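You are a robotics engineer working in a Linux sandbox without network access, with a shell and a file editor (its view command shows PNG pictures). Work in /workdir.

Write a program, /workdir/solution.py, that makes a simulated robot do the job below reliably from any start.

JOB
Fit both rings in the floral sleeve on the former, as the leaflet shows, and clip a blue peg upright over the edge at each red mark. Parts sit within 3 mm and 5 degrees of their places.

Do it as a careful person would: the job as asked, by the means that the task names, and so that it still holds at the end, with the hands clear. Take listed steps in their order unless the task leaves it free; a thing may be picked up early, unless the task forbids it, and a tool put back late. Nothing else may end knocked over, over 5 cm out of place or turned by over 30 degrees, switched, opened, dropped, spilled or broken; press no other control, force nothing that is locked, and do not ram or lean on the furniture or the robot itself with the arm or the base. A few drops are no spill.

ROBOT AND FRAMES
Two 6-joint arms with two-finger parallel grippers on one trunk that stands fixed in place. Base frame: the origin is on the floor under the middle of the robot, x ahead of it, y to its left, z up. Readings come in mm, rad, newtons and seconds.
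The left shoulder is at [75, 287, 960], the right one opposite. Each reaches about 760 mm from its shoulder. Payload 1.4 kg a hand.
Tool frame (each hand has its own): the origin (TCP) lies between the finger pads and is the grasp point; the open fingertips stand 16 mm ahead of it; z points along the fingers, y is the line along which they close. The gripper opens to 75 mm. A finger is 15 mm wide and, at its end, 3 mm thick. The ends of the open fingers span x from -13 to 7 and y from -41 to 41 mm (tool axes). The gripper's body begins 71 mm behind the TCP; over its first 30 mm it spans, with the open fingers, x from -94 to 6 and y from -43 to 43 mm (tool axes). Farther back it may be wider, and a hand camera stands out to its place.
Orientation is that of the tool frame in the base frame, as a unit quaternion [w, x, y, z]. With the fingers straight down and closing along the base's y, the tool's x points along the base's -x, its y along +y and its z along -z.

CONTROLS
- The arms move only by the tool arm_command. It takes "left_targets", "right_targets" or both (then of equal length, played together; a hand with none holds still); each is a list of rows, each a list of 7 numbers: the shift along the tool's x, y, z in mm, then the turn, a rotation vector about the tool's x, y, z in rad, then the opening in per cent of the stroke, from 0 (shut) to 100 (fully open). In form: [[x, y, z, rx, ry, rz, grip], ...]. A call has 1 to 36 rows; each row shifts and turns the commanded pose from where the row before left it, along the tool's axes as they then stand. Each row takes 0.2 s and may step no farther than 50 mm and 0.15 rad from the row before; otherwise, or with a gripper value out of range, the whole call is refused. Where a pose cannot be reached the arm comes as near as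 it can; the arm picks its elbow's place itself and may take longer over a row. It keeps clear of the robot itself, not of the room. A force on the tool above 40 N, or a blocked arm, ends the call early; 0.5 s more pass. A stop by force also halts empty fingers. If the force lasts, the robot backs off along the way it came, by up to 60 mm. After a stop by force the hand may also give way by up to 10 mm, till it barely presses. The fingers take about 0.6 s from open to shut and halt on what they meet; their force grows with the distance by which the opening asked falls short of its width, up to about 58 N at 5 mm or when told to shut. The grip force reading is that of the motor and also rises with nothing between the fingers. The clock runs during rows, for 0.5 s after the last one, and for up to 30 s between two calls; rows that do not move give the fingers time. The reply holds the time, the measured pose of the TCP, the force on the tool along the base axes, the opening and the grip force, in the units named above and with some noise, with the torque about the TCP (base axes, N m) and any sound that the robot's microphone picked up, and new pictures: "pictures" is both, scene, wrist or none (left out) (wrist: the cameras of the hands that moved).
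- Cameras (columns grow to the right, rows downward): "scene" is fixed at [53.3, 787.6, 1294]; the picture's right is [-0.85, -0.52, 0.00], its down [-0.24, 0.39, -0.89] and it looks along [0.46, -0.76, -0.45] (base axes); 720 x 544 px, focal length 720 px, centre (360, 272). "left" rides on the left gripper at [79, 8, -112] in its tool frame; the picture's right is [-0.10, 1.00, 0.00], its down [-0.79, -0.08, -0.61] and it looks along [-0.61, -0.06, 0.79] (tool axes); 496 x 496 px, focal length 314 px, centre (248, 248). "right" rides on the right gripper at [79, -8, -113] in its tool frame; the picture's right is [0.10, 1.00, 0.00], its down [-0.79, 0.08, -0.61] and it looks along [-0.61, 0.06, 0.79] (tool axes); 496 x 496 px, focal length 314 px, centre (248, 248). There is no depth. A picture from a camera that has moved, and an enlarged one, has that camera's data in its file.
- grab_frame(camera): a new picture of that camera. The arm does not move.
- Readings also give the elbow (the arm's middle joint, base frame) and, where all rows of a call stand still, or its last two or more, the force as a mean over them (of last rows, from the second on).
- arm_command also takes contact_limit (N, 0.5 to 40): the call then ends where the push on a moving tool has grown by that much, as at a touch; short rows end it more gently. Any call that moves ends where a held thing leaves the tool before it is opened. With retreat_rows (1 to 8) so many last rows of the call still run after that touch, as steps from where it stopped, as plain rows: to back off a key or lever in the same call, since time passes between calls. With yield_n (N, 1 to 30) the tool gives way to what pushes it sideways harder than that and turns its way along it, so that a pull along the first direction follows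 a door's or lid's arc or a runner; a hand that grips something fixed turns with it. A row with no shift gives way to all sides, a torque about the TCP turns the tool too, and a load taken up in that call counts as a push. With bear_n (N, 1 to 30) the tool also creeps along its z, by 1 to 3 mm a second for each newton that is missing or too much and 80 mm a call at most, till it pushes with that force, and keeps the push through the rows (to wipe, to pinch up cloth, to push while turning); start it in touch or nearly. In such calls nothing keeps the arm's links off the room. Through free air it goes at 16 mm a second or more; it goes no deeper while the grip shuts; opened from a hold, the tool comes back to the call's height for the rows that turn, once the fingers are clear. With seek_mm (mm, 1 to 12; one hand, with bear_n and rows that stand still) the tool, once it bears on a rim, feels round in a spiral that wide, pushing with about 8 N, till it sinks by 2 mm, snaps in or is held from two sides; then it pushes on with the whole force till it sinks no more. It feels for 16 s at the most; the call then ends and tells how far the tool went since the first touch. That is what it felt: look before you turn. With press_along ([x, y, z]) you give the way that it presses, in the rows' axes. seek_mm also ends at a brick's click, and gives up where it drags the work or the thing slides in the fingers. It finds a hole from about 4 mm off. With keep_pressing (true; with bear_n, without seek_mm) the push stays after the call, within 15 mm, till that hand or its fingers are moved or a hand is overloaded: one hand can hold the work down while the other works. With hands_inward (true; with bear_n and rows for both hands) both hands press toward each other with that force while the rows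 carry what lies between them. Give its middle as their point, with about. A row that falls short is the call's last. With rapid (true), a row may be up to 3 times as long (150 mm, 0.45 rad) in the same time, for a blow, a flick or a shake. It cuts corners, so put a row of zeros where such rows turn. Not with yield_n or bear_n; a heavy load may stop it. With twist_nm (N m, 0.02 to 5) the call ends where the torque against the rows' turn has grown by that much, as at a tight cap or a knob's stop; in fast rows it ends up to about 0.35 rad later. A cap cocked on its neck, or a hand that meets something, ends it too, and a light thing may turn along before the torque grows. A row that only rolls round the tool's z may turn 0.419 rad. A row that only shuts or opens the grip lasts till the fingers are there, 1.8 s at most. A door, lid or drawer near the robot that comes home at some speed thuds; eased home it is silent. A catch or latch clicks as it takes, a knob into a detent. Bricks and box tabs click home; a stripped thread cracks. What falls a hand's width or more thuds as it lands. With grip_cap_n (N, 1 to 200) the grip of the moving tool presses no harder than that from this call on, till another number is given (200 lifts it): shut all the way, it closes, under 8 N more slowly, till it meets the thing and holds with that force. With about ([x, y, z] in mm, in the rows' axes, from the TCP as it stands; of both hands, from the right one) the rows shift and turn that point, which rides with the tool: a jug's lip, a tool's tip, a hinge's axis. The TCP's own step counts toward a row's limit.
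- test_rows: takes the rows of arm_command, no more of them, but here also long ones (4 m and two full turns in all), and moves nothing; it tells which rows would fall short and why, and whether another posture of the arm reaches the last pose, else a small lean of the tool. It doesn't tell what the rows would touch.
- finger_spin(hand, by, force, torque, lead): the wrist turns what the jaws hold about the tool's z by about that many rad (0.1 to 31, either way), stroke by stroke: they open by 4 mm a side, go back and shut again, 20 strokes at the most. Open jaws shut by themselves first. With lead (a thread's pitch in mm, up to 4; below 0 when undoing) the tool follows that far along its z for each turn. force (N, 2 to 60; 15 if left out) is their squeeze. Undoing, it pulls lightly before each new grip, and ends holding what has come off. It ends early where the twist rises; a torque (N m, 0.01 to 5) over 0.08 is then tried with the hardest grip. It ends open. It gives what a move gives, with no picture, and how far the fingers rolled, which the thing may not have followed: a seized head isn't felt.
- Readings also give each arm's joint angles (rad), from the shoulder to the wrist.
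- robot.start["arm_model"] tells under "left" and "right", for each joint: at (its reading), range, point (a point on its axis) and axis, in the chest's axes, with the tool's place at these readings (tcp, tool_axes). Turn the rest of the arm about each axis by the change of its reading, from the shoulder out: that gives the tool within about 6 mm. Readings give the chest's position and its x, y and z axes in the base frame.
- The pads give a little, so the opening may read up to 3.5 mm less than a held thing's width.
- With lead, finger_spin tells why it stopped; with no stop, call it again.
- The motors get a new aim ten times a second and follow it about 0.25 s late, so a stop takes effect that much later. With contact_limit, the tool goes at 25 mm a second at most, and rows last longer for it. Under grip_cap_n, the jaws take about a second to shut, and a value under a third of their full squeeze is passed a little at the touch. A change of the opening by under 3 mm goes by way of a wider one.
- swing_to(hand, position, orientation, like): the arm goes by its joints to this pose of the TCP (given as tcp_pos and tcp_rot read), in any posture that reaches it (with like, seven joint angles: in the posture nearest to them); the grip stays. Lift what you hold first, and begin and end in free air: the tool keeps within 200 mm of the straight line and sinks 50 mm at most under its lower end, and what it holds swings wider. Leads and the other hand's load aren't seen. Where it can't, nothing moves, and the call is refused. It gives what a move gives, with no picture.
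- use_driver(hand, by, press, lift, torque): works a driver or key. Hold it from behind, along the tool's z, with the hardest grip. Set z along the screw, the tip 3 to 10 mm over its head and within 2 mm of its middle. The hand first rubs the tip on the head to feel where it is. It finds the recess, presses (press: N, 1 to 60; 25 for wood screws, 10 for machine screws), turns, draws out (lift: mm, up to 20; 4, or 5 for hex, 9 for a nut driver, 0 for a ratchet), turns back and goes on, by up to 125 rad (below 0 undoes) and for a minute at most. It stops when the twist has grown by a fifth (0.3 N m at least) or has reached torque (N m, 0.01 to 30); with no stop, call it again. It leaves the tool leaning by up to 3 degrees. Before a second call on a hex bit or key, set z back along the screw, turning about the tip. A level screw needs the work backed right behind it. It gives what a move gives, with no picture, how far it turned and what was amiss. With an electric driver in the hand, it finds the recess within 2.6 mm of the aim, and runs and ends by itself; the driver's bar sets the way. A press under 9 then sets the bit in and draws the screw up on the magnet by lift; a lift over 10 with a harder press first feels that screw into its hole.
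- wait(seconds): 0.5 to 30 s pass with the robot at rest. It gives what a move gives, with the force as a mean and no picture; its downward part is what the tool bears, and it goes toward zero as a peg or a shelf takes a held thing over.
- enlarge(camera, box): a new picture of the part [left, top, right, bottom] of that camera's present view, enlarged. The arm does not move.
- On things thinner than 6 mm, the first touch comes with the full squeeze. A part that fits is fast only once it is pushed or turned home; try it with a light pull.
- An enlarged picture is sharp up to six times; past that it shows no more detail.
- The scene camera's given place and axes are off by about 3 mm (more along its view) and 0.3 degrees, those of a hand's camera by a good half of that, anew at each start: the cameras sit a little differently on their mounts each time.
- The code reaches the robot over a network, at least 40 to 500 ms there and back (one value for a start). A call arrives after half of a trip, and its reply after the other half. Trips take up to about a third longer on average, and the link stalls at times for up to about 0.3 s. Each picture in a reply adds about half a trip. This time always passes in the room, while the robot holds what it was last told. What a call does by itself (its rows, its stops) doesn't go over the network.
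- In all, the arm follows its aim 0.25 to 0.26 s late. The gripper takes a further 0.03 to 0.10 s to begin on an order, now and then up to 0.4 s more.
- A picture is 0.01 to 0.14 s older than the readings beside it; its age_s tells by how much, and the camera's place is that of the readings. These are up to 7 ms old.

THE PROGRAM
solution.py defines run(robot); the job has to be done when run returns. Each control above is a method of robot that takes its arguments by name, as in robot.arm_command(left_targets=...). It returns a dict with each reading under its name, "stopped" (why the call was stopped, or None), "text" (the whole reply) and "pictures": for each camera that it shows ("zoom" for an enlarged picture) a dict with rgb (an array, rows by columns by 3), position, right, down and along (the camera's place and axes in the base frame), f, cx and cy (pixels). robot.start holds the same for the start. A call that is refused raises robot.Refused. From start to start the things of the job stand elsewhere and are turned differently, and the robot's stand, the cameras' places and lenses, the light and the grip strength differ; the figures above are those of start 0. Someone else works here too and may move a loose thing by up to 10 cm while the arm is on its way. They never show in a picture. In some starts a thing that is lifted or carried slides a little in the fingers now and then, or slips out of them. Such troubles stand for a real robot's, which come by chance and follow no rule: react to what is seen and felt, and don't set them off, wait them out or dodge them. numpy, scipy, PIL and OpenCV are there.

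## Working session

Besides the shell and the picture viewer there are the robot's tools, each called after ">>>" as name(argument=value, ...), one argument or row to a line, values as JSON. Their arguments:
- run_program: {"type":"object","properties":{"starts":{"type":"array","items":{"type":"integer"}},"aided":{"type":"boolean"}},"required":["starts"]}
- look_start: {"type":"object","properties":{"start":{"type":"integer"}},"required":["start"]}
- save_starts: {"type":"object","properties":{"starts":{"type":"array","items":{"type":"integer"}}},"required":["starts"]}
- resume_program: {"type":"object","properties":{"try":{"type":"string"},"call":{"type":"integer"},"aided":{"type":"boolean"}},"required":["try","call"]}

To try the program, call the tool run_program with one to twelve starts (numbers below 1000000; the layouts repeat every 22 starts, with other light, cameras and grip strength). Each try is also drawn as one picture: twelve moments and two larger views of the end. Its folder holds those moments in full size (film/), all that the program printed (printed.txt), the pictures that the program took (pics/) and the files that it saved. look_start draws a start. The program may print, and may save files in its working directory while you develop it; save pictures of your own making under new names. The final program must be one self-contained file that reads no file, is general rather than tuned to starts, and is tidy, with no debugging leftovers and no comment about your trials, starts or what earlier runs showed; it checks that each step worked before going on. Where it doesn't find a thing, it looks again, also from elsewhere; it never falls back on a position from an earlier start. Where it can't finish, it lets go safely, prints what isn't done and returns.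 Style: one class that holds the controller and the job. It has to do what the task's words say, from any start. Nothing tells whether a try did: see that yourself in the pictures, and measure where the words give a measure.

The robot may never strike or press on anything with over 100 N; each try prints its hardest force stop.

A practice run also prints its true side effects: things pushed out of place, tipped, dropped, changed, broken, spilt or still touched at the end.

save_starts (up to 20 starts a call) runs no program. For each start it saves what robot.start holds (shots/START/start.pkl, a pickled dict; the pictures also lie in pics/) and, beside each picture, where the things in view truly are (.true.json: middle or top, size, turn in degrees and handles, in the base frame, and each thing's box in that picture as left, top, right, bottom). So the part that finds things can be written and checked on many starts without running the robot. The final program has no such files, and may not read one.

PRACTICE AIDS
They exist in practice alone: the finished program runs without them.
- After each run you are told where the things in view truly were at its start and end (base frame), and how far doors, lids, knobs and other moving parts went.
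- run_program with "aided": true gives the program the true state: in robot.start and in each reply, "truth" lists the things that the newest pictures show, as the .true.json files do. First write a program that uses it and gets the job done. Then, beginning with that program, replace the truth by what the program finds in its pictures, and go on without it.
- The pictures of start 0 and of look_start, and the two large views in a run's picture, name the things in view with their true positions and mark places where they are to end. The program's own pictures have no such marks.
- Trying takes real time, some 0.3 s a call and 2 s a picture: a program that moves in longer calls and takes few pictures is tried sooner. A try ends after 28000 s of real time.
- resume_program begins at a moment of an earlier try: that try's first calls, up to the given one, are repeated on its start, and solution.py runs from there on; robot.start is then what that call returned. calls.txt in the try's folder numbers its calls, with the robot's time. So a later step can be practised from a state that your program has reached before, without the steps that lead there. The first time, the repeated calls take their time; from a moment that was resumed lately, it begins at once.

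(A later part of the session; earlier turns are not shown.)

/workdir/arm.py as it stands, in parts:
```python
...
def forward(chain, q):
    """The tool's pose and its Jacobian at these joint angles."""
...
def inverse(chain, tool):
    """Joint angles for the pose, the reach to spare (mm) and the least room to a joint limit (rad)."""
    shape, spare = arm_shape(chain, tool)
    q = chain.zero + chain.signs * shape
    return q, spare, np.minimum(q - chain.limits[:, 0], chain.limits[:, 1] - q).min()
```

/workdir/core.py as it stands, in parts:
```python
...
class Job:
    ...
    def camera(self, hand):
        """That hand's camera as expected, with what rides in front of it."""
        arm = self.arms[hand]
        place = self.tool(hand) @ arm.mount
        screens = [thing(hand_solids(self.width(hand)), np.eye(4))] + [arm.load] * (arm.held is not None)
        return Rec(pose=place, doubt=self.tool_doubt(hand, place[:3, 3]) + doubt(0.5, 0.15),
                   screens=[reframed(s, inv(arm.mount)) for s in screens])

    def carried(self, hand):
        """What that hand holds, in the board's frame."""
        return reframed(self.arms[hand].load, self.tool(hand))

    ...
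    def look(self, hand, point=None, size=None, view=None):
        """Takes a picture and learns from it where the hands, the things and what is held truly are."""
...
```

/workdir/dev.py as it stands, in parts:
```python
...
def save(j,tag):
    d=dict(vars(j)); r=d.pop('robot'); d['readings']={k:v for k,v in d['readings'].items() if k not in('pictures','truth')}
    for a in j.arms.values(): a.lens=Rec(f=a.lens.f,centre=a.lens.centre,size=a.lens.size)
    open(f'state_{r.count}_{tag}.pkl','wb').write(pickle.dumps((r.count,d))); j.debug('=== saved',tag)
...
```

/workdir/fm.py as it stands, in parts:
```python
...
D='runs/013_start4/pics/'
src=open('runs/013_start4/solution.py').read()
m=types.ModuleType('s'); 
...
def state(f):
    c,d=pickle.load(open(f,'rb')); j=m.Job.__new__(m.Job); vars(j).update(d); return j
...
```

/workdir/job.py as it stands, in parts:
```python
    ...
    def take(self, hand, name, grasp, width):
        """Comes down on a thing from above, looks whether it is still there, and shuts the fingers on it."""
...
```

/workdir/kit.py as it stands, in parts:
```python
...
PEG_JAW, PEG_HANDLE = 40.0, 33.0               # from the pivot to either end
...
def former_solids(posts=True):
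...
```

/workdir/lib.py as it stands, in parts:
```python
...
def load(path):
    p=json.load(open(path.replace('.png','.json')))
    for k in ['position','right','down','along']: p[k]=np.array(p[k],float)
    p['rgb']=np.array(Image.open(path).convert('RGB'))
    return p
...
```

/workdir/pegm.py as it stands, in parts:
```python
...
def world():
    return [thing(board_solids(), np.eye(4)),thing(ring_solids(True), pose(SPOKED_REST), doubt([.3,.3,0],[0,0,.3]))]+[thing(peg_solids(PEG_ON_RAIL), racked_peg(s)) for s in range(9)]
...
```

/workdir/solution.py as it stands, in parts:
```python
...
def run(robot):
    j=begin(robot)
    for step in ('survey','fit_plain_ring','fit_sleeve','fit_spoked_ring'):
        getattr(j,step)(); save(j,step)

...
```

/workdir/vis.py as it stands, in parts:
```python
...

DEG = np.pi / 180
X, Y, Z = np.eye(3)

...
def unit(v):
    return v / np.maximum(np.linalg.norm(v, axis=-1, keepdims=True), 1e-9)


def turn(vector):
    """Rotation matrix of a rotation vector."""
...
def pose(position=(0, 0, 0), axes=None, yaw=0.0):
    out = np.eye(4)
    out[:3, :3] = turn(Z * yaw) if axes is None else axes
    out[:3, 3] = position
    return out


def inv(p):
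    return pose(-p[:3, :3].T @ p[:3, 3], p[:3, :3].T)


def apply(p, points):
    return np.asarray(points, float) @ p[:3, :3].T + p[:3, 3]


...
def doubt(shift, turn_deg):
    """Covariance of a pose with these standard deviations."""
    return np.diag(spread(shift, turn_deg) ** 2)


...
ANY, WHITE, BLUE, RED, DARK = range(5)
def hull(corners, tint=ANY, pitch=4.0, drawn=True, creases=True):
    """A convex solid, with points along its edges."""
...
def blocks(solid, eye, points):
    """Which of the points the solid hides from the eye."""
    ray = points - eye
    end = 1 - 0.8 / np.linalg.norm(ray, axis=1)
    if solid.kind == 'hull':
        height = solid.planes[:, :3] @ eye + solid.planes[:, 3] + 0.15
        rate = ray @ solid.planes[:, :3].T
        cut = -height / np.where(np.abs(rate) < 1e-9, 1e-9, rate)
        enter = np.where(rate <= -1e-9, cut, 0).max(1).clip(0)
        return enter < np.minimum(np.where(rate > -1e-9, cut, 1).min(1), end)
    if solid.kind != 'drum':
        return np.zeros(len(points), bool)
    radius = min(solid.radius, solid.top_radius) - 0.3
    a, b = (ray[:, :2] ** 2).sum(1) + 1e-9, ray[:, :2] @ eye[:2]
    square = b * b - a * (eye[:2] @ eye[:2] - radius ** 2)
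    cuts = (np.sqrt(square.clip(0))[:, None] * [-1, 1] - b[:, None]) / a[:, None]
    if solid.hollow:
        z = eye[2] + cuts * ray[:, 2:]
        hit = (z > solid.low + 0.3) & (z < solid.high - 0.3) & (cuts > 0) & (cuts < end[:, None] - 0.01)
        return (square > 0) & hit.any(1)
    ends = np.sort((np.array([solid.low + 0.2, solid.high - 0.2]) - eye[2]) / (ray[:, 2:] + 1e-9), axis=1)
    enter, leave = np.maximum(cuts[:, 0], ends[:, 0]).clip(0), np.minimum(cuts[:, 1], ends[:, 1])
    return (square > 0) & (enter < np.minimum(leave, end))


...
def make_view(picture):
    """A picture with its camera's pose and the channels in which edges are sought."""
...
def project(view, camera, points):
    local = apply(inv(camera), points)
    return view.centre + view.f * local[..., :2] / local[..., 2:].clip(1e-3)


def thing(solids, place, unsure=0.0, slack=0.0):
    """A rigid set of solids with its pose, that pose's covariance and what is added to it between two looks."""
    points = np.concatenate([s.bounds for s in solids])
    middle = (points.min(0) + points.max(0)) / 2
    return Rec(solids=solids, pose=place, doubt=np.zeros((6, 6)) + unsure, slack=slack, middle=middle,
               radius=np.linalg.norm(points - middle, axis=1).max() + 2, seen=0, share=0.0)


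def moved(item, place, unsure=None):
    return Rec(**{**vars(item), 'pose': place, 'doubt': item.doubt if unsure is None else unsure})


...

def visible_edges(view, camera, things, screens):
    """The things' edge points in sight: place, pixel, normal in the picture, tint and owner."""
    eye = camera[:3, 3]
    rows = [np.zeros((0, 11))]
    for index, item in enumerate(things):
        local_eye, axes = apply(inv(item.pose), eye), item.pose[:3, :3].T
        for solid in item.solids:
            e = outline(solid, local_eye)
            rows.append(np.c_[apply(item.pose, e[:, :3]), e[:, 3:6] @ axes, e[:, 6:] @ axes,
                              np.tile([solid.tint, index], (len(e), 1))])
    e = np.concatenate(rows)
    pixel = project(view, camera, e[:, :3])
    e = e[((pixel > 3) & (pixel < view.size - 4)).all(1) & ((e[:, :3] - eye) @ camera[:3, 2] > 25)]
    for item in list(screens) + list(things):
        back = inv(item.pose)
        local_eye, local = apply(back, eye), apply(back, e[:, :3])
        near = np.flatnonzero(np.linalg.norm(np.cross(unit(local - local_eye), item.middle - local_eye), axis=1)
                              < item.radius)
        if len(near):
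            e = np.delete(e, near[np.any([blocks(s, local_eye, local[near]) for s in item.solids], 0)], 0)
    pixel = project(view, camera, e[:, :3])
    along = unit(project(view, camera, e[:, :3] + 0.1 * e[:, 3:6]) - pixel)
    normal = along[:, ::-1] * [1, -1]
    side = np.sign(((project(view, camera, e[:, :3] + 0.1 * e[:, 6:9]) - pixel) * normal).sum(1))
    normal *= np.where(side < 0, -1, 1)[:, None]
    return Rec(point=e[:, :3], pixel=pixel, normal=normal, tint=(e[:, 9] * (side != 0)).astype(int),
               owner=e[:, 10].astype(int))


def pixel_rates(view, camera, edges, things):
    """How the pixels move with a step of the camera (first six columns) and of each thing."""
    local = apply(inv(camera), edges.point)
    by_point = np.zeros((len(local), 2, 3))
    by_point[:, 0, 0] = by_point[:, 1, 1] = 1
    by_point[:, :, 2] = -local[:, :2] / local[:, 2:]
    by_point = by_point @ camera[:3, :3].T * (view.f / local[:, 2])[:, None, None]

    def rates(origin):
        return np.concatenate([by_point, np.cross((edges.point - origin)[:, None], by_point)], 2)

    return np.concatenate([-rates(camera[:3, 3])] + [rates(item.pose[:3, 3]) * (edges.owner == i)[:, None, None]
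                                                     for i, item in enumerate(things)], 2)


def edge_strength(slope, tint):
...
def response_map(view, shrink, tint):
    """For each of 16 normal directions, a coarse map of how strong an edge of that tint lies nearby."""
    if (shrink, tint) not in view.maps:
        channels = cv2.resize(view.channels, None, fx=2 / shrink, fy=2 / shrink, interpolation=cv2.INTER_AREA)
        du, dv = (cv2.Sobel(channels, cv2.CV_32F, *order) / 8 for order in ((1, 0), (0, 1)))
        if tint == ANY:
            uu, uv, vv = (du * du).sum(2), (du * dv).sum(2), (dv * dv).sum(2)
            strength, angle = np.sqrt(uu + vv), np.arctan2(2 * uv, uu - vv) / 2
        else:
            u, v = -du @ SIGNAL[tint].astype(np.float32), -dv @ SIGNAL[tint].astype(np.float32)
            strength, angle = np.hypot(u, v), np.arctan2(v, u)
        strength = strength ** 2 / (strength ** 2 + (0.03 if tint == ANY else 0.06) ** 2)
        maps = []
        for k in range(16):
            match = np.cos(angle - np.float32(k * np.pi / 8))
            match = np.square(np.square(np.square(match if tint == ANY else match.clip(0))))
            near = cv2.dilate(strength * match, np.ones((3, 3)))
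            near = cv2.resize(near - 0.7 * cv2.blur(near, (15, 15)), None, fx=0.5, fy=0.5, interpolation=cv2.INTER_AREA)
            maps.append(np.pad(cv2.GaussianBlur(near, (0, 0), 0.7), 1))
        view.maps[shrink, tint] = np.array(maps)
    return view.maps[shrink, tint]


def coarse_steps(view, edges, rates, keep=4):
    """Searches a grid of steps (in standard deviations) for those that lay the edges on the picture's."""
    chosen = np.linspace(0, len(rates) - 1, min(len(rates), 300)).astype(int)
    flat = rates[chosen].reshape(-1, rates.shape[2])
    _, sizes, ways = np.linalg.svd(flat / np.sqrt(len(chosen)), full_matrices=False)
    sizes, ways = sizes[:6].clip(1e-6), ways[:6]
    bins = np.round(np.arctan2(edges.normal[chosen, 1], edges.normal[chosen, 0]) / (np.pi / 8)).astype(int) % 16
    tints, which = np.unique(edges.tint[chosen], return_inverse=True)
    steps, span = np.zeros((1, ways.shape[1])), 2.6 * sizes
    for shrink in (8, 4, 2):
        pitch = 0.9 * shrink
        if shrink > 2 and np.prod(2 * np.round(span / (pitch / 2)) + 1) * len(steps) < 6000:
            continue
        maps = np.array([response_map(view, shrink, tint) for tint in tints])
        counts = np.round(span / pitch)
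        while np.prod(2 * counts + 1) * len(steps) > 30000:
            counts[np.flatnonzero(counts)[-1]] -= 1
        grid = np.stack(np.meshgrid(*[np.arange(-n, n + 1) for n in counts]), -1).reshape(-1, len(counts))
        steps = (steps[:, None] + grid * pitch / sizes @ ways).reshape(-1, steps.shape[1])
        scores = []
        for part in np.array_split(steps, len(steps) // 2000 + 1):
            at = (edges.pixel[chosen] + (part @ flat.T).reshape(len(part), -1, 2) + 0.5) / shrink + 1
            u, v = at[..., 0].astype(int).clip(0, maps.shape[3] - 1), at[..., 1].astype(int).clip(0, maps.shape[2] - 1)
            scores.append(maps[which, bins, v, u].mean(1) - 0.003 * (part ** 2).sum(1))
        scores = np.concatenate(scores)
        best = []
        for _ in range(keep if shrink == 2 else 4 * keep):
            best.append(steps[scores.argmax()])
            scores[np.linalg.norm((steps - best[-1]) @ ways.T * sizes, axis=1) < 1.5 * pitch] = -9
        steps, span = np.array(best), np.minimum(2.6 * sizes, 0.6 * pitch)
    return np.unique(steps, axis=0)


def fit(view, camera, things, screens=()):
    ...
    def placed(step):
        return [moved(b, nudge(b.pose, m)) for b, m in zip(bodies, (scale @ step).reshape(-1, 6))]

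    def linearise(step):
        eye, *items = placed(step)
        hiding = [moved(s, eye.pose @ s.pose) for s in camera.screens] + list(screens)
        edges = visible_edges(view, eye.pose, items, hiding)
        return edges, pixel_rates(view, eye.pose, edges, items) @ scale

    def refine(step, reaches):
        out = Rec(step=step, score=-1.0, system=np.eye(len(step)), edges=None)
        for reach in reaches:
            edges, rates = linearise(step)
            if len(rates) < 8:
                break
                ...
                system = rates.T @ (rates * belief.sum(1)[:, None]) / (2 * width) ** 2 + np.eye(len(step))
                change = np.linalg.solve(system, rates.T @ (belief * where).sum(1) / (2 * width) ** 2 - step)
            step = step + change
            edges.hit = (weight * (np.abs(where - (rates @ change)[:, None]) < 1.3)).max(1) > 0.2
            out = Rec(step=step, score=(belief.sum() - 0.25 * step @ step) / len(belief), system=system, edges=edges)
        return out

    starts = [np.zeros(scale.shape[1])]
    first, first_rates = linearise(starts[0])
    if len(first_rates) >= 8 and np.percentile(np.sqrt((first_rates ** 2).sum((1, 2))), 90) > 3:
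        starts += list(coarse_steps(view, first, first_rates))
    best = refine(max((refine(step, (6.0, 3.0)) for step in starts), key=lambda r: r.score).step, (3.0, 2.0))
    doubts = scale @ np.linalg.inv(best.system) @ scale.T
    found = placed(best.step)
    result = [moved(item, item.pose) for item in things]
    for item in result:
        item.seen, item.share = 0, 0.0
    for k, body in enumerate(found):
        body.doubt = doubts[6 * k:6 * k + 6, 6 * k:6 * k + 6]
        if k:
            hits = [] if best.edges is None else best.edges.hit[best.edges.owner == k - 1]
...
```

View /tmp/a.png

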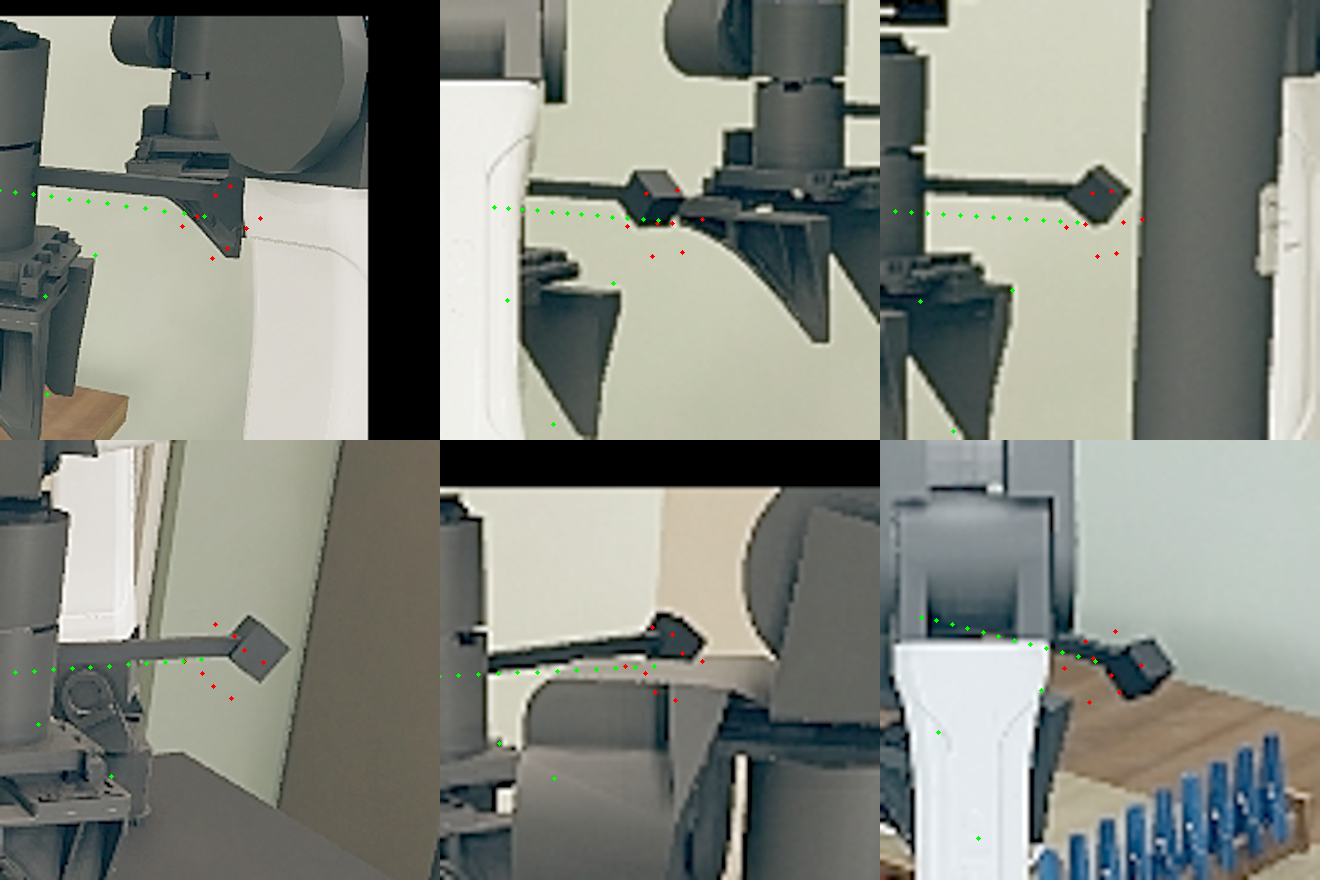

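```bash
cd /workdir && mkdir -p old2 && cp vis.py arm.py kit.py core.py job.py pegs.py dev.py old2/ && python3 - <<'EOF'
import re
s=open('vis.py').read()
s=s.replace('''    pixel = project(view, camera, e[:, :3])
    e = e[((pixel > 3) & (pixel < view.size - 4)).all(1) & ((e[:, :3] - eye) @ camera[:3, 2] > 25)]
    for item in list(screens) + list(things):
        back = inv(item.pose)
        local_eye, local = apply(back, eye), apply(back, e[:, :3])
        near = np.flatnonzero(np.linalg.norm(np.cross(unit(local - local_eye), item.middle - local_eye), axis=1)
                              < item.radius)
        if len(near):
            e = np.delete(e, near[np.any([blocks(s, local_eye, local[near]) for s in item.solids], 0)], 0)
''','''    pixel = project(view, camera, e[:, :3])
    e = e[((pixel > 3) & (pixel < view.size - 4)).all(1) & ((e[:, :3] - eye) @ camera[:3, 2] > 25)]
    for item in list(screens) + list(things):
        e = e[~hidden(item, item.solids, eye, e[:, :3])]
        blue = np.flatnonzero(e[:, 9] == BLUE)
        behind = eye + 5 * (e[blue, :3] + 1.3 * unit(e[blue, 6:9]) - eye)
        e = np.delete(e, blue[hidden(item, [s for s in item.solids if s.tint == BLUE], eye, behind)], 0)
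''')
s=s.replace('''def visible_edges(view, camera, things, screens):
    """The things' edge points in sight: place, pixel, normal in the picture, tint and owner."""
''','''def hidden(item, solids, eye, points):
    """Which of the points lie behind these solids of the thing."""
    out = np.zeros(len(points), bool)
    if solids and len(points):
        back = inv(item.pose)
        eye, points = apply(back, eye), apply(back, points)
        near = np.linalg.norm(np.cross(unit(points - eye), item.middle - eye), axis=1) < item.radius
        if near.any():
            out[near] = np.any([blocks(s, eye, points[near]) for s in solids], 0)
    return out


def visible_edges(view, camera, things, screens):
    """The things' edge points in sight, but for blue on blue: place, pixel, normal in the picture, tint and owner."""
''')
open('vis.py','w').write(s)
EOF
cat runs/014_start4/calls.txt | sed -n 136,215p | cut -c1-110; ls runs/014_start4/pics | grep png | head -50
```

```text
136 215.4 s arm_command
137 217.1 s arm_command
138 217.6 s enlarge
139 223.8 s arm_command
140 224.2 s grab_frame
141 226.5 s arm_command
142 227.6 s arm_command
143 228.9 s arm_command
144 230.0 s arm_command
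145 231.2 s arm_command
146 232.3 s arm_command
147 232.7 s grab_frame
148 235.0 s arm_command
149 236.5 s arm_command
150 236.9 s enlarge
151 241.7 s arm_command
152 244.9 s arm_command
153 245.3 s grab_frame
154 247.5 s enlarge
155 250.9 s arm_command
156 252.0 s arm_command
157 253.2 s arm_command
158 254.2 s arm_command
159 254.6 s enlarge
160 259.0 s arm_command
161 259.4 s grab_frame
162 261.3 s enlarge
163 264.6 s arm_command
164 265.9 s arm_command
165 267.3 s arm_command
166 267.7 s enlarge
167 269.7 s enlarge
168 273.1 s arm_command
169 274.8 s arm_command
170 275.2 s grab_frame
171 278.4 s arm_command
172 279.8 s arm_command
173 281.0 s arm_command
174 282.8 s arm_command
175 285.5 s arm_command
176 285.9 s enlarge
177 289.2 s arm_command
178 291.0 s arm_command
179 291.4 s enlarge
180 293.7 s enlarge
181 295.9 s enlarge
182 302.8 s arm_command
183 303.2 s grab_frame
184 305.2 s arm_command
185 306.4 s arm_command
186 307.4 s arm_command
187 308.6 s arm_command
188 309.9 s arm_command
189 311.0 s arm_command
190 312.1 s arm_command
191 312.5 s grab_frame
192 314.6 s arm_command
193 316.2 s arm_command
194 316.6 s enlarge
195 321.0 s arm_command
196 324.2 s arm_command
197 324.6 s grab_frame
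198 327.1 s enlarge
199 330.6 s arm_command
200 331.7 s arm_command
201 332.8 s arm_command
202 333.9 s arm_command
203 335.1 s arm_command
204 335.4 s enlarge
205 339.6 s arm_command
206 340.0 s grab_frame
207 342.3 s enlarge
208 345.6 s arm_command
209 346.8 s arm_command
210 348.2 s arm_command
211 348.6 s enlarge
212 350.8 s enlarge
213 354.6 s arm_command
214 356.0 s arm_command
215 356.3 s grab_frame
149_zoom.png
153_right.png
162_zoom.png
166_zoom.png
168_right.png
176_right.png
179_zoom.png
183_right.png
184_zoom.png
189_zoom.png
192_right.png
193_zoom.png
197_zoom.png
198_zoom.png
202_right.png
208_zoom.png
212_zoom.png
213_zoom.png
214_zoom.png
216_right.png
225_right.png
228_zoom.png
232_right.png
233_zoom.png
239_zoom.png
241_right.png
242_zoom.png
247_zoom.png
248_zoom.png
251_right.png
261_zoom.png
264_zoom.png
265_zoom.png
266_zoom.png
```

```bash
cd /workdir && cat > replay.py <<'EOF'
import sys,pickle,subprocess,os,time
import numpy as np
def load_solution():
    open('/tmp/empty.py','w').write('')
    subprocess.run(['python3','build.py','/tmp/empty.py','-','/tmp/sol.py'],check=True)
    os.makedirs('/tmp/rp',exist_ok=True); cwd=os.getcwd(); os.chdir('/tmp/rp')
    sys.path.insert(0,'/tmp'); import sol
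    return sol
from lib import load
def restore(S,path,start):
    count,d=pickle.load(open('/workdir/'+path,'rb'))
    j=S.Job.__new__(S.Job); vars(j).update(d); j.robot=S.Rec(count=count)
    st=pickle.load(open(f'/workdir/shots/{start}/start.pkl','rb'))
    for h,a in j.arms.items():
        a.rows=[]; a.mount0=S.inv(S.forward(a.chain,a.chain.at)[0])@S.make_view(st['pictures'][h]).pose
    return j
def view_of(S,j,hand,path):
    v=S.make_view(load('/workdir/'+path)); a=j.arms[hand]
    a.q=S.inverse(a.chain,v.pose@S.inv(a.mount0))[0]
    return v
EOF
cat > build.py <<'EOF'
import sys,re,base64,zlib
# usage: build.py main.py [state.pkl|-] [out]
files=['vis.py','arm.py','kit.py','core.py','job.py','pegs.py','dev.py',sys.argv[1]]
parts=[open(f).read() for f in files]
out=parts[0]
for f,p in zip(files[1:],parts[1:]):
    p=re.sub(r'^from (vis|arm|kit|core|job) import \*\n','',p,flags=re.M)
    out+=p if f in('job.py','pegs.py') else '\n\n'+p.lstrip('\n')
out+='\nSTATE=%r\n'%(base64.b64encode(zlib.compress(open(sys.argv[2],'rb').read())).decode() if len(sys.argv)>2 and sys.argv[2]!='-' else '')
open(sys.argv[3] if len(sys.argv)>3 else 'solution.py','w').write(out)
EOF
cat > t1.py <<'EOF'
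from replay import *
S=load_solution()
import cProfile,pstats
def main():
    j=restore(S,'runs/013_start4/state_123_fit_spoked_ring.pkl',4)
    j.world['former']=S.thing(S.former_solids(),j.world['former'].pose,j.world['former'].doubt,j.world['former'].slack); del j.world['plain']
    P='runs/014_start4/pics/'
    for h,p in (('right','153_right'),('right','168_right'),('right','176_right')):
        t=time.process_time(); j.look(h,view=view_of(S,j,h,P+p+'.png')); print(time.process_time()-t)
    w=j.world
    j=restore(S,'runs/014_start4/state_151_picked.pkl',4)
    for k in ('former','sleeve','spoked'): j.world[k]=w[k]
    for h,p in (('right','179_zoom'),('right','183_right'),('left','184_zoom'),('left','189_zoom'),('right','192_right'),('left','193_zoom')):
        t=time.process_time(); j.look(h,view=view_of(S,j,h,P+p+'.png')); print(time.process_time()-t)
cProfile.run('main()','/tmp/prof')
pstats.Stats('/tmp/prof').sort_stats('cumtime').print_stats(28)
print(open('/tmp/rp/log.txt').read())
EOF
python3 t1.py | cut -c1-170
```

```text
2.1990767159999995
1.329176252
1.1039341939999998
1.1349655480000003
1.7229458249999992
2.733240338
2.538529024999999
1.832011743999999
2.2791380379999993
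Mon Dec 21 21:49:59 2026    /tmp/prof

         1384390 function calls (1383724 primitive calls) in 13.037 seconds

   Ordered by: cumulative time
   List reduced from 733 to 28 due to restriction <28>

   ncalls  tottime  percall  cumtime  percall filename:lineno(function)
     14/1    0.000    0.000   13.037   13.037 {built-in method builtins.exec}
        1    0.001    0.001   13.037   13.037 <string>:1(<module>)
        1    0.002    0.002   13.037   13.037 /workdir/t1.py:4(main)
        9    0.003    0.000   12.668    1.408 /tmp/sol.py:1006(look)
       15    0.001    0.000   12.077    0.805 /tmp/sol.py:998(match)
       15    0.010    0.001   11.981    0.799 /tmp/sol.py:428(fit)
       70    0.205    0.003    7.984    0.114 /tmp/sol.py:448(refine)
      155    0.026    0.000    7.237    0.047 /tmp/sol.py:442(linearise)
      155    0.372    0.002    6.789    0.044 /tmp/sol.py:306(visible_edges)
  814/704    0.002    0.000    6.532    0.009 {built-in method builtins.max}
       70    0.000    0.000    6.530    0.093 /tmp/sol.py:472(<genexpr>)
     2778    0.571    0.000    4.001    0.001 /tmp/sol.py:294(hidden)
       10    0.802    0.080    3.328    0.333 /tmp/sol.py:395(coarse_steps)
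     6455    1.195    0.000    2.635    0.000 /tmp/sol.py:188(blocks)
    46494    2.197    0.000    2.197    0.000 {method 'reduce' of 'numpy.ufunc' objects}
       41    0.837    0.020    2.181    0.053 /tmp/sol.py:372(response_map)
     3352    0.416    0.000    1.544    0.000 /tmp/sol.py:156(outline)
        6    0.001    0.000    1.258    0.210 /tmp/sol.py:1028(track)
      140    0.490    0.004    0.889    0.006 /tmp/sol.py:354(edge_candidates)
    15031    0.027    0.000    0.796    0.000 {method 'sum' of 'numpy.ndarray' objects}
     5730    0.011    0.000    0.453    0.000 {method 'max' of 'numpy.ndarray' objects}
     5394    0.010    0.000    0.442    0.000 {method 'min' of 'numpy.ndarray' objects}


[123 t199]   L1r sc0.60 [ 1.8 -0.6 -0.9][-0.2 -0.1  0.1] board:223/0.74 former:179/0.79 sleeve:129/0.87 spoked:249/0.84
[123 t199]   L2r sc0.66 [-0.   5.9 -0.1][-0.6 -0.7  0.7] board:46/0.80
[123 t199]   L3r sc0.58 [-0.3  0.1  0.9][-0.  -0.1  0. ] board:47/0.79
[151 t242]   L4r sc0.43 [ 1.9  2.2 -1.1][ 0.2 -0.1  0.4] board:41/0.51
[151 t242]   L4r sc0.59 [0.  0.  0.3][0.4 0.  0.2] load:54/0.70
[151 t242]   L5r sc0.46 [ 1.7 -2.9 -1.4][-0.1 -0.  -0.4] board:194/0.92 former:133/0.74 sleeve:105/0.89 spoked:222/0.12
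[151 t242]   L5r sc0.40 [ 0.4 -0.3  0.2][-0.1  0.1  0.2] load:71/0.52
[151 t242]   L6l sc0.56 [ 0.4  0.3 -0.1][0.  0.1 0.1] board:56/0.93 former:341/0.93 sleeve:244/0.95 spoked:328/0.26
[151 t242]   L6l sc0.77 [-0.7 -0.6  0.1][ 0.3 -0.1  0.5] load:67/0.99
[151 t242]   L7l sc0.56 [0.5 0.4 0. ][0.  0.1 0. ] board:57/0.95 former:342/0.93 sleeve:244/0.98 spoked:328/0.26
[151 t242]   L7l sc0.69 [ 1.1  1.6 -0.6][ 0.2 -0.2 -0.2] load:64/0.92
[151 t242]   L8r sc0.51 [ 0.2 -0.2  0. ][ 0.   0.1 -0. ] board:184/0.89 former:201/0.88 sleeve:114/0.95 spoked:241/0.18
[151 t242]   L8r sc0.42 [ 0.7 -0.5 -0.1][-0.  -0.1  0.1] load:68/0.56
[151 t242]   L9l sc0.60 [0.2 0.3 0.1][0.  0.  0.1] board:20/0.85 former:304/0.97 sleeve:198/0.95 spoked:208/0.25
[151 t242]   L9l sc0.74 [-1.3 -1.3 -0.2][-0.1  0.2  0.1] load:57/0.96
```

View /tmp/a.png

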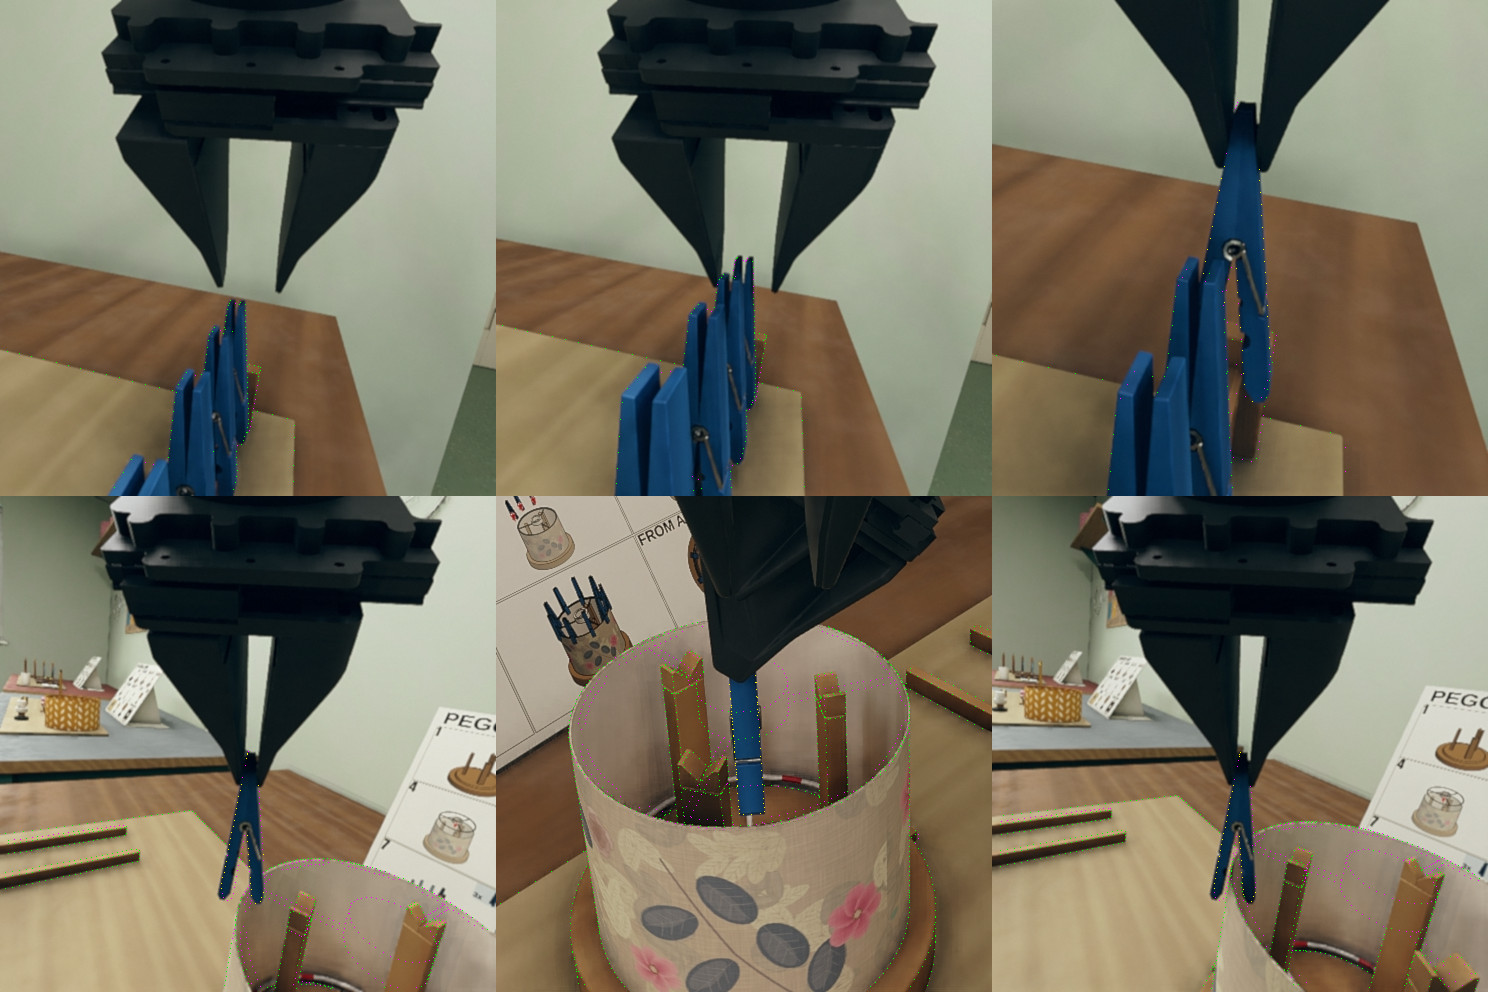

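```bash
cd /workdir && python3 - <<'EOF'
s=open('vis.py').read()
s=s.replace('''    """The things' edge points in sight, but for blue on blue: place, pixel, normal in the picture, tint and owner."""''',
'''    """Rows of point, tangent, outward direction, tint and owner of the edges in sight, but for blue on blue."""''')
s=s.replace('''    pixel = project(view, camera, e[:, :3])
    along = unit(project(view, camera, e[:, :3] + 0.1 * e[:, 3:6]) - pixel)
    normal = along[:, ::-1] * [1, -1]
    side = np.sign(((project(view, camera, e[:, :3] + 0.1 * e[:, 6:9]) - pixel) * normal).sum(1))
    normal *= np.where(side < 0, -1, 1)[:, None]
    return Rec(point=e[:, :3], pixel=pixel, normal=normal, tint=(e[:, 9] * (side != 0)).astype(int),
               owner=e[:, 10].astype(int))
''','''    return e


def pictured(view, camera, e, motions):
    """Those edges in the picture, after each owner's motion."""
    owner = e[:, 10].astype(int)
    motions = np.reshape(motions, (-1, 4, 4))[owner]
    point, tangent, outward = (e[:, :9].reshape(-1, 3, 3) @ motions[:, :3, :3].transpose(0, 2, 1)).transpose(1, 0, 2)
    point = point + motions[:, :3, 3]
    pixel = project(view, camera, point)
    normal = unit(project(view, camera, point + 0.1 * tangent) - pixel)[:, ::-1] * [1, -1]
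    side = np.sign(((project(view, camera, point + 0.1 * outward) - pixel) * normal).sum(1)) * outward.any(1)
    return Rec(point=point, pixel=pixel, normal=normal * np.where(side < 0, -1, 1)[:, None], owner=owner,
               tint=(e[:, 9] * (side != 0)).astype(int))
''')
s=s.replace('''def pixel_rates(view, camera, edges, things):
    """How the pixels move with a step of the camera (first six columns) and of each thing."""''','''def pixel_rates(view, camera, edges, things, scale):
    """How the pixels move with the unknowns, which the scale turns into steps of the camera and of each thing."""''')
s=s.replace('''    def rates(origin):
        return np.concatenate([by_point, np.cross((edges.point - origin)[:, None], by_point)], 2)

    return np.concatenate([-rates(camera[:3, 3])] + [rates(item.pose[:3, 3]) * (edges.owner == i)[:, None, None]
                                                     for i, item in enumerate(things)], 2)
''','''    def rates(origin):
        return np.concatenate([by_point, np.cross((edges.point - origin)[:, None], by_point)], 2)

    origins = np.reshape([item.pose[:3, 3] for item in things], (-1, 3))[edges.owner]
    scale = scale.reshape(len(things) + 1, 6, -1)
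    return rates(origins) @ scale[edges.owner + 1] - rates(camera[:3, 3]) @ scale[0]
''')
s=s.replace('''        maps = []
        for k in range(16):
            match = np.cos(angle - np.float32(k * np.pi / 8))
''','''        maps, cos, sin = [], np.cos(angle), np.sin(angle)
        for k in range(8 if tint == ANY else 16):
            match = cv2.addWeighted(cos, np.cos(k * np.pi / 8), sin, np.sin(k * np.pi / 8), 0)
''')
s=s.replace('''        view.maps[shrink, tint] = np.array(maps)''','''        view.maps[shrink, tint] = np.array(maps * (16 // len(maps)))''')
s=s.replace('''    chosen = np.linspace(0, len(rates) - 1, min(len(rates), 300)).astype(int)
''','''    chosen = np.flatnonzero(edges.tint != RED)
    chosen = chosen[np.linspace(0, len(chosen) - 1, min(len(chosen), 300)).astype(int)]
''')
s=s.replace('''            at = (edges.pixel[chosen] + (part @ flat.T).reshape(len(part), -1, 2) + 0.5) / shrink + 1
            u, v = at[..., 0].astype(int).clip(0, maps.shape[3] - 1), at[..., 1].astype(int).clip(0, maps.shape[2] - 1)
            scores.append(maps[which, bins, v, u].mean(1) - 0.003 * (part ** 2).sum(1))
''','''            u, v = ((np.c_[part, np.ones(len(part))].astype(np.float32) @ way).astype(np.int32).clip(0, size - 1)
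                    for way, size in zip(to_cells, maps.shape[:1:-1]))
            scores.append(maps.take(layers + v * maps.shape[3] + u).mean(1) - 0.003 * (part ** 2).sum(1))
''')
s=s.replace('''        scores = []
        for part in np.array_split''','''        to_cells = (np.dstack([rates[chosen], edges.pixel[chosen] + 0.5 + shrink]) / shrink).transpose(1, 2, 0).astype(np.float32)
        scores, layers = [], ((16 * which + bins) * maps[0, 0].size).astype(np.int32)
        for part in np.array_split''')
s=s.replace('''    def linearise(step):
        eye, *items = placed(step)
        hiding = [moved(s, eye.pose @ s.pose) for s in camera.screens] + list(screens)
        edges = visible_edges(view, eye.pose, items, hiding)
        return edges, pixel_rates(view, eye.pose, edges, items) @ scale

    def refine(step, reaches):
        out = Rec(step=step, score=-1.0, system=np.eye(len(step)), edges=None)
        for reach in reaches:
            edges, rates = linearise(step)
''','''    def in_sight(step):
        eye, *items = placed(step)
        hiding = [moved(s, eye.pose @ s.pose) for s in camera.screens] + list(screens)
        return visible_edges(view, eye.pose, items, hiding), [inv(item.pose) for item in items]

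    def linearise(step, sight):
        eye, *items = placed(step)
        edges = pictured(view, eye.pose, sight[0], [item.pose @ back for item, back in zip(items, sight[1])])
        return edges, pixel_rates(view, eye.pose, edges, items, scale)

    def refine(step, sight, reaches):
        out = Rec(step=step, score=-1.0, system=np.eye(len(step)), edges=None)
        for reach in reaches:
            edges, rates = linearise(step, sight)
''')
s=s.replace('''    first, first_rates = linearise(starts[0])
''','''    expected = in_sight(starts[0])
    first, first_rates = linearise(starts[0], expected)
''')
s=s.replace('''    best = refine(max((refine(step, (6.0, 3.0)) for step in starts), key=lambda r: r.score).step, (3.0, 2.0))
''','''    best = max((refine(step, expected, (6.0, 3.0)) for step in starts), key=lambda r: r.score)
    best = refine(best.step, in_sight(best.step), (3.0, 2.0))
''')
s=s.replace('''DEG = np.pi / 180
''','''cv2.setNumThreads(1)
DEG = np.pi / 180
''',1)
open('vis.py','w').write(s)
EOF
python3 t1.py | cut -c1-170 | grep -v numpy
```

```text
1.019830778
0.7952341409999999
0.5601023920000001
0.6890640649999997
0.9001177559999993
1.2695014599999999
1.2212221049999998
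1.004523367
1.1307300960000006
Mon Dec 21 21:51:13 2026    /tmp/prof

         486129 function calls (485463 primitive calls) in 5.507 seconds

   Ordered by: cumulative time
   List reduced from 737 to 28 due to restriction <28>

   ncalls  tottime  percall  cumtime  percall filename:lineno(function)
     14/1    0.000    0.000    5.507    5.507 {built-in method builtins.exec}
        1    0.001    0.001    5.507    5.507 <string>:1(<module>)
        1    0.001    0.001    5.507    5.507 /workdir/t1.py:4(main)
        9    0.002    0.000    5.205    0.578 /tmp/sol.py:1023(look)
       15    0.001    0.000    4.638    0.309 /tmp/sol.py:1015(match)
       15    0.006    0.000    4.547    0.303 /tmp/sol.py:439(fit)
       10    0.130    0.013    1.694    0.169 /tmp/sol.py:404(coarse_steps)
       70    0.195    0.003    1.633    0.023 /tmp/sol.py:463(refine)
  808/698    0.001    0.000    1.368    0.002 {built-in method builtins.max}
       70    0.000    0.000    1.366    0.020 /tmp/sol.py:488(<genexpr>)
       31    0.346    0.011    1.273    0.041 /tmp/sol.py:381(response_map)
       30    0.001    0.000    1.139    0.038 /tmp/sol.py:453(in_sight)
       30    0.060    0.002    1.126    0.038 /tmp/sol.py:307(visible_edges)
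      140    0.460    0.003    0.800    0.006 /tmp/sol.py:363(edge_candidates)
      612    0.096    0.000    0.698    0.001 /tmp/sol.py:295(hidden)
        6    0.001    0.000    0.683    0.114 /tmp/sol.py:1045(track)
     1254    0.203    0.000    0.440    0.000 /tmp/sol.py:189(blocks)
      155    0.005    0.000    0.420    0.003 /tmp/sol.py:458(linearise)
       15    0.019    0.001    0.325    0.022 /tmp/sol.py:1546(_debug_look)
      528    0.063    0.000    0.239    0.000 /tmp/sol.py:157(outline)
      140    0.065    0.000    0.206    0.001 /tmp/sol.py:357(edge_strength)
      155    0.081    0.001    0.202    0.001 /tmp/sol.py:341(pixel_rates)


[123 t199]   L1r sc0.60 [ 1.8 -0.6 -0.8][-0.2 -0.1  0.1] board:223/0.75 former:179/0.79 sleeve:129/0.85 spoked:250/0.84
[123 t199]   L2r sc0.64 [ 0.5  2.9 -0.6][ 0.2 -0.4  0.3] board:45/0.82
[123 t199]   L3r sc0.58 [-0.6  1.6  1.5][-0.1 -0.3  0.1] board:47/0.81
[151 t242]   L4r sc0.42 [ 2.   2.2 -1.1][ 0.2 -0.1  0.4] board:40/0.47
[151 t242]   L4r sc0.59 [0.  0.  0.3][0.4 0.  0.2] load:54/0.70
[151 t242]   L5r sc0.45 [ 1.6 -2.9 -1.4][-0.1 -0.  -0.4] board:194/0.90 former:133/0.77 sleeve:105/0.90 spoked:222/0.09
[151 t242]   L5r sc0.41 [ 0.5 -0.3  0.2][-0.   0.   0.2] load:68/0.53
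[151 t242]   L6l sc0.56 [ 0.4  0.3 -0.1][0.  0.1 0.1] board:56/0.93 former:341/0.93 sleeve:244/0.96 spoked:328/0.26
[151 t242]   L6l sc0.78 [-0.7 -0.7  0.1][ 0.3 -0.1  0. ] load:64/0.98
[151 t242]   L7l sc0.56 [0.5 0.4 0. ][0.  0.1 0.1] board:56/0.95 former:342/0.93 sleeve:244/0.98 spoked:328/0.25
[151 t242]   L7l sc0.74 [ 1.1  1.5 -0.6][ 0.2 -0.1 -0.6] load:65/0.95
[151 t242]   L8r sc0.51 [ 0.2 -0.2 -0. ][ 0.   0.1 -0. ] board:184/0.89 former:202/0.87 sleeve:114/0.95 spoked:240/0.18
[151 t242]   L8r sc0.38 [ 0.7 -0.5 -0. ][-0.1 -0.1  0.1] load:76/0.51
[151 t242]   L9l sc0.60 [0.3 0.3 0.1][0.  0.  0.1] board:20/0.85 former:304/0.97 sleeve:198/0.95 spoked:209/0.25
[151 t242]   L9l sc0.74 [-1.1 -1.4  0.2][-0.1  0.1  0.3] load:57/0.98
```

```bash
cd /workdir && python3 - <<'EOF'
from PIL import Image
a=Image.open('/tmp/rp/L004_r.jpg').crop((170,80,330,420)).resize((480,1020),Image.BICUBIC)
b=Image.open('/tmp/rp/L008_r.jpg').crop((200,240,280,410)).resize((480,1020),Image.BICUBIC)
c=Image.open('/tmp/rp/L005_r.jpg').crop((205,240,285,410)).resize((480,1020),Image.BICUBIC)
m=Image.new('RGB',(1440,1020)); [m.paste(i,(480*k,0)) for k,i in enumerate((a,b,c))]; m.save('/tmp/a.png')
EOF
```

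```text
(no output)
```

View /tmp/a.png

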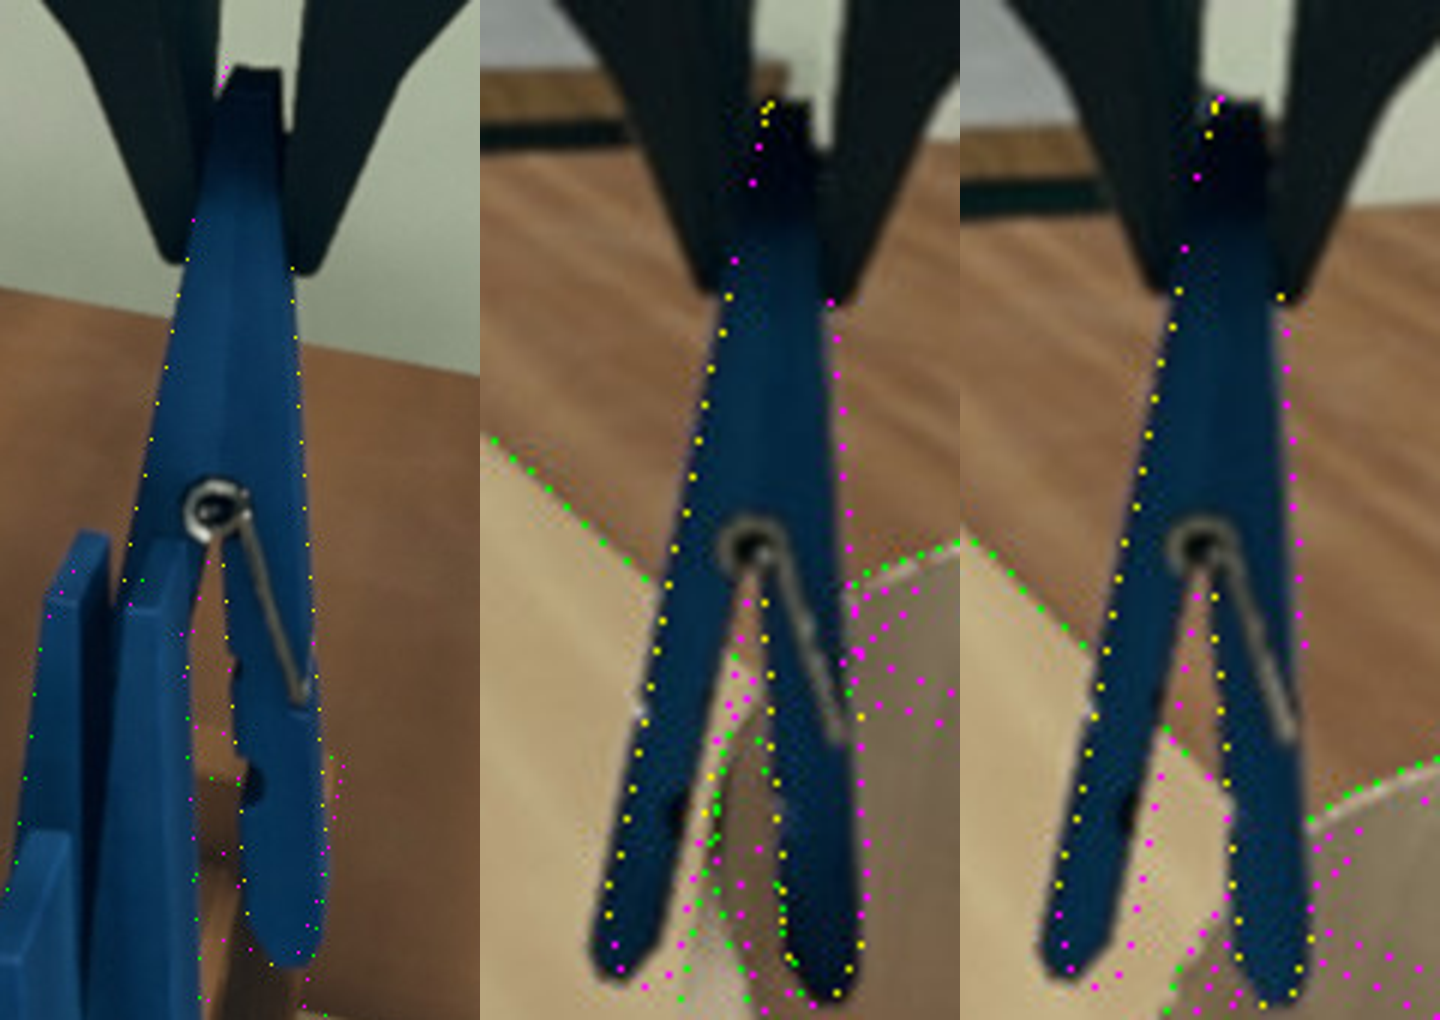

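```bash
cd /workdir && cat > t2.py <<'EOF'
from replay import *
S=load_solution(); from sol import *
def peg(gape,th=6.2,ch=(1.8,3.5,4.0,5)):
    half = [(0, ch[1]-PEG_JAW),(ch[0],-PEG_JAW), (ch[2], -PEG_JAW), (th, ch[3] - PEG_JAW), (th, PEG_HANDLE), (4.0, PEG_HANDLE), (0, 0)]
    corners = np.array([[x, y, z] for x, z in half for y in (-4.5, 4.5)]) @ turn(Y * -gape / 2).T
    return [hull(corners * [side, 1, 1], BLUE, 2.5, creases=False) for side in (-1, 1)]
P='runs/014_start4/pics/'
for st,pics in (('151',('179_zoom','183_right','192_right')),('195',('239_zoom','241_right','251_right'))):
    j=restore(S,f'runs/014_start4/state_{st}_picked.pkl',4); a=j.arms['right']
    for p in pics:
        v=view_of(S,j,'right',P+p+'.png'); out=[]
        for th in (5.8,6.2):
          for g in (14.5,16,17,18,19,20):
            cam=j.camera('right'); cam.doubt=np.zeros((6,6)); cam.screens=cam.screens[:1]
            ld=j.carried('right'); r=j.match('right',v,cam,{'load':thing(peg(g*DEG,th),ld.pose,doubt(1,2))})
            out.append(f"{r.score:.2f}/{r.things['load'].share:.2f}")
          out.append('|')
        print(p,*out)
EOF
python3 t2.py
```

```text
Traceback (most recent call last):
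  File "/workdir/t2.py", line 9, in <module>
    j=restore(S,f'runs/014_start4/state_{st}_picked.pkl',4); a=j.arms['right']
TypeError: restore() takes 2 positional arguments but 3 were given
```

```bash
cd /workdir && sed -i 's/def restore(S,/def revive(S,/' replay.py && sed -i 's/restore(S,/revive(S,/' t1.py t2.py && ls runs/014_start4/pics | grep png | tail -12 | tr '\n' ' '; python3 t2.py
```

```text
232_right.png 233_zoom.png 239_zoom.png 241_right.png 242_zoom.png 247_zoom.png 248_zoom.png 251_right.png 261_zoom.png 264_zoom.png 265_zoom.png 266_zoom.png 179_zoom 0.49/0.62 0.53/0.69 0.47/0.61 0.45/0.59 0.47/0.62 0.47/0.61 | 0.65/0.82 0.61/0.78 0.50/0.63 0.44/0.58 0.47/0.62 0.43/0.56 |
183_right 0.56/0.70 0.49/0.63 0.46/0.61 0.45/0.62 0.42/0.54 0.46/0.60 | 0.53/0.62 0.51/0.61 0.44/0.59 0.43/0.58 0.42/0.55 0.41/0.53 |
192_right 0.56/0.71 0.53/0.65 0.52/0.69 0.49/0.67 0.45/0.61 0.42/0.58 | 0.56/0.70 0.52/0.66 0.55/0.73 0.49/0.64 0.44/0.59 0.39/0.52 |
239_zoom 0.10/0.17 0.11/0.16 0.12/0.17 0.08/0.17 0.13/0.18 0.08/0.11 | 0.14/0.18 0.14/0.19 0.11/0.14 0.12/0.17 0.12/0.17 0.09/0.16 |
241_right 0.58/0.73 0.54/0.73 0.50/0.64 0.47/0.62 0.40/0.53 0.39/0.51 | 0.59/0.74 0.46/0.60 0.53/0.72 0.46/0.59 0.39/0.52 0.35/0.47 |
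251_right 0.13/0.18 0.12/0.18 0.12/0.15 0.11/0.15 0.14/0.20 0.18/0.23 | 0.10/0.15 0.11/0.16 0.11/0.16 0.12/0.17 0.12/0.15 0.14/0.18 |
```

```bash
cd /workdir && cat > t3.py <<'EOF'
from replay import *
S=load_solution(); from sol import *
from PIL import Image
P='runs/014_start4/pics/'; ims=[]
for st,pics in (('151',('179_zoom','183_right','192_right')),('195',('233_zoom','241_right'))):
    j=revive(S,f'runs/014_start4/state_{st}_picked.pkl',4); a=j.arms['right']
    for p in pics:
        v=view_of(S,j,'right',P+p+'.png')
        cam=j.camera('right'); ld=j.carried('right')
        xs,zs=np.meshgrid(np.arange(-14,14,0.1),np.arange(36,-44,-0.1))
        side=np.sign(apply(inv(ld.pose),cam.pose[:3,3])[1])
        pts=apply(ld.pose,np.dstack([-xs,0*xs+4.5*side,zs]).reshape(-1,3))
        uv=project(v,cam.pose,pts).reshape(*xs.shape,2).astype(np.float32)
        im=(255*(cv2.remap(v.rgb,uv,None,cv2.INTER_CUBIC)/255.)**0.7).astype(np.uint8)
        for x in range(-10,11,5): im[::4,140+10*x]=(255,255,0)
        for z in range(-40,36,10): im[360-10*z,::4]=(255,255,0)
        for s in ld.solids:
            b=s.bounds[::2]; cv2.polylines(im,[np.c_[140-10*b[:,0],360-10*b[:,2]].round().astype(np.int32)],True,(255,0,0))
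        ims.append(im); print(apply(inv(ld.pose),cam.pose[:3,3]))
Image.fromarray(np.hstack(ims)).save('/tmp/a.png')
EOF
python3 t3.py
```

```text
[ -8.05 138.51  66.31]
[ -8.05 138.51  66.31]
[ -8.05 138.51  66.31]
[ -8.48 134.65  74.71]
[ -8.48 134.65  74.71]
```

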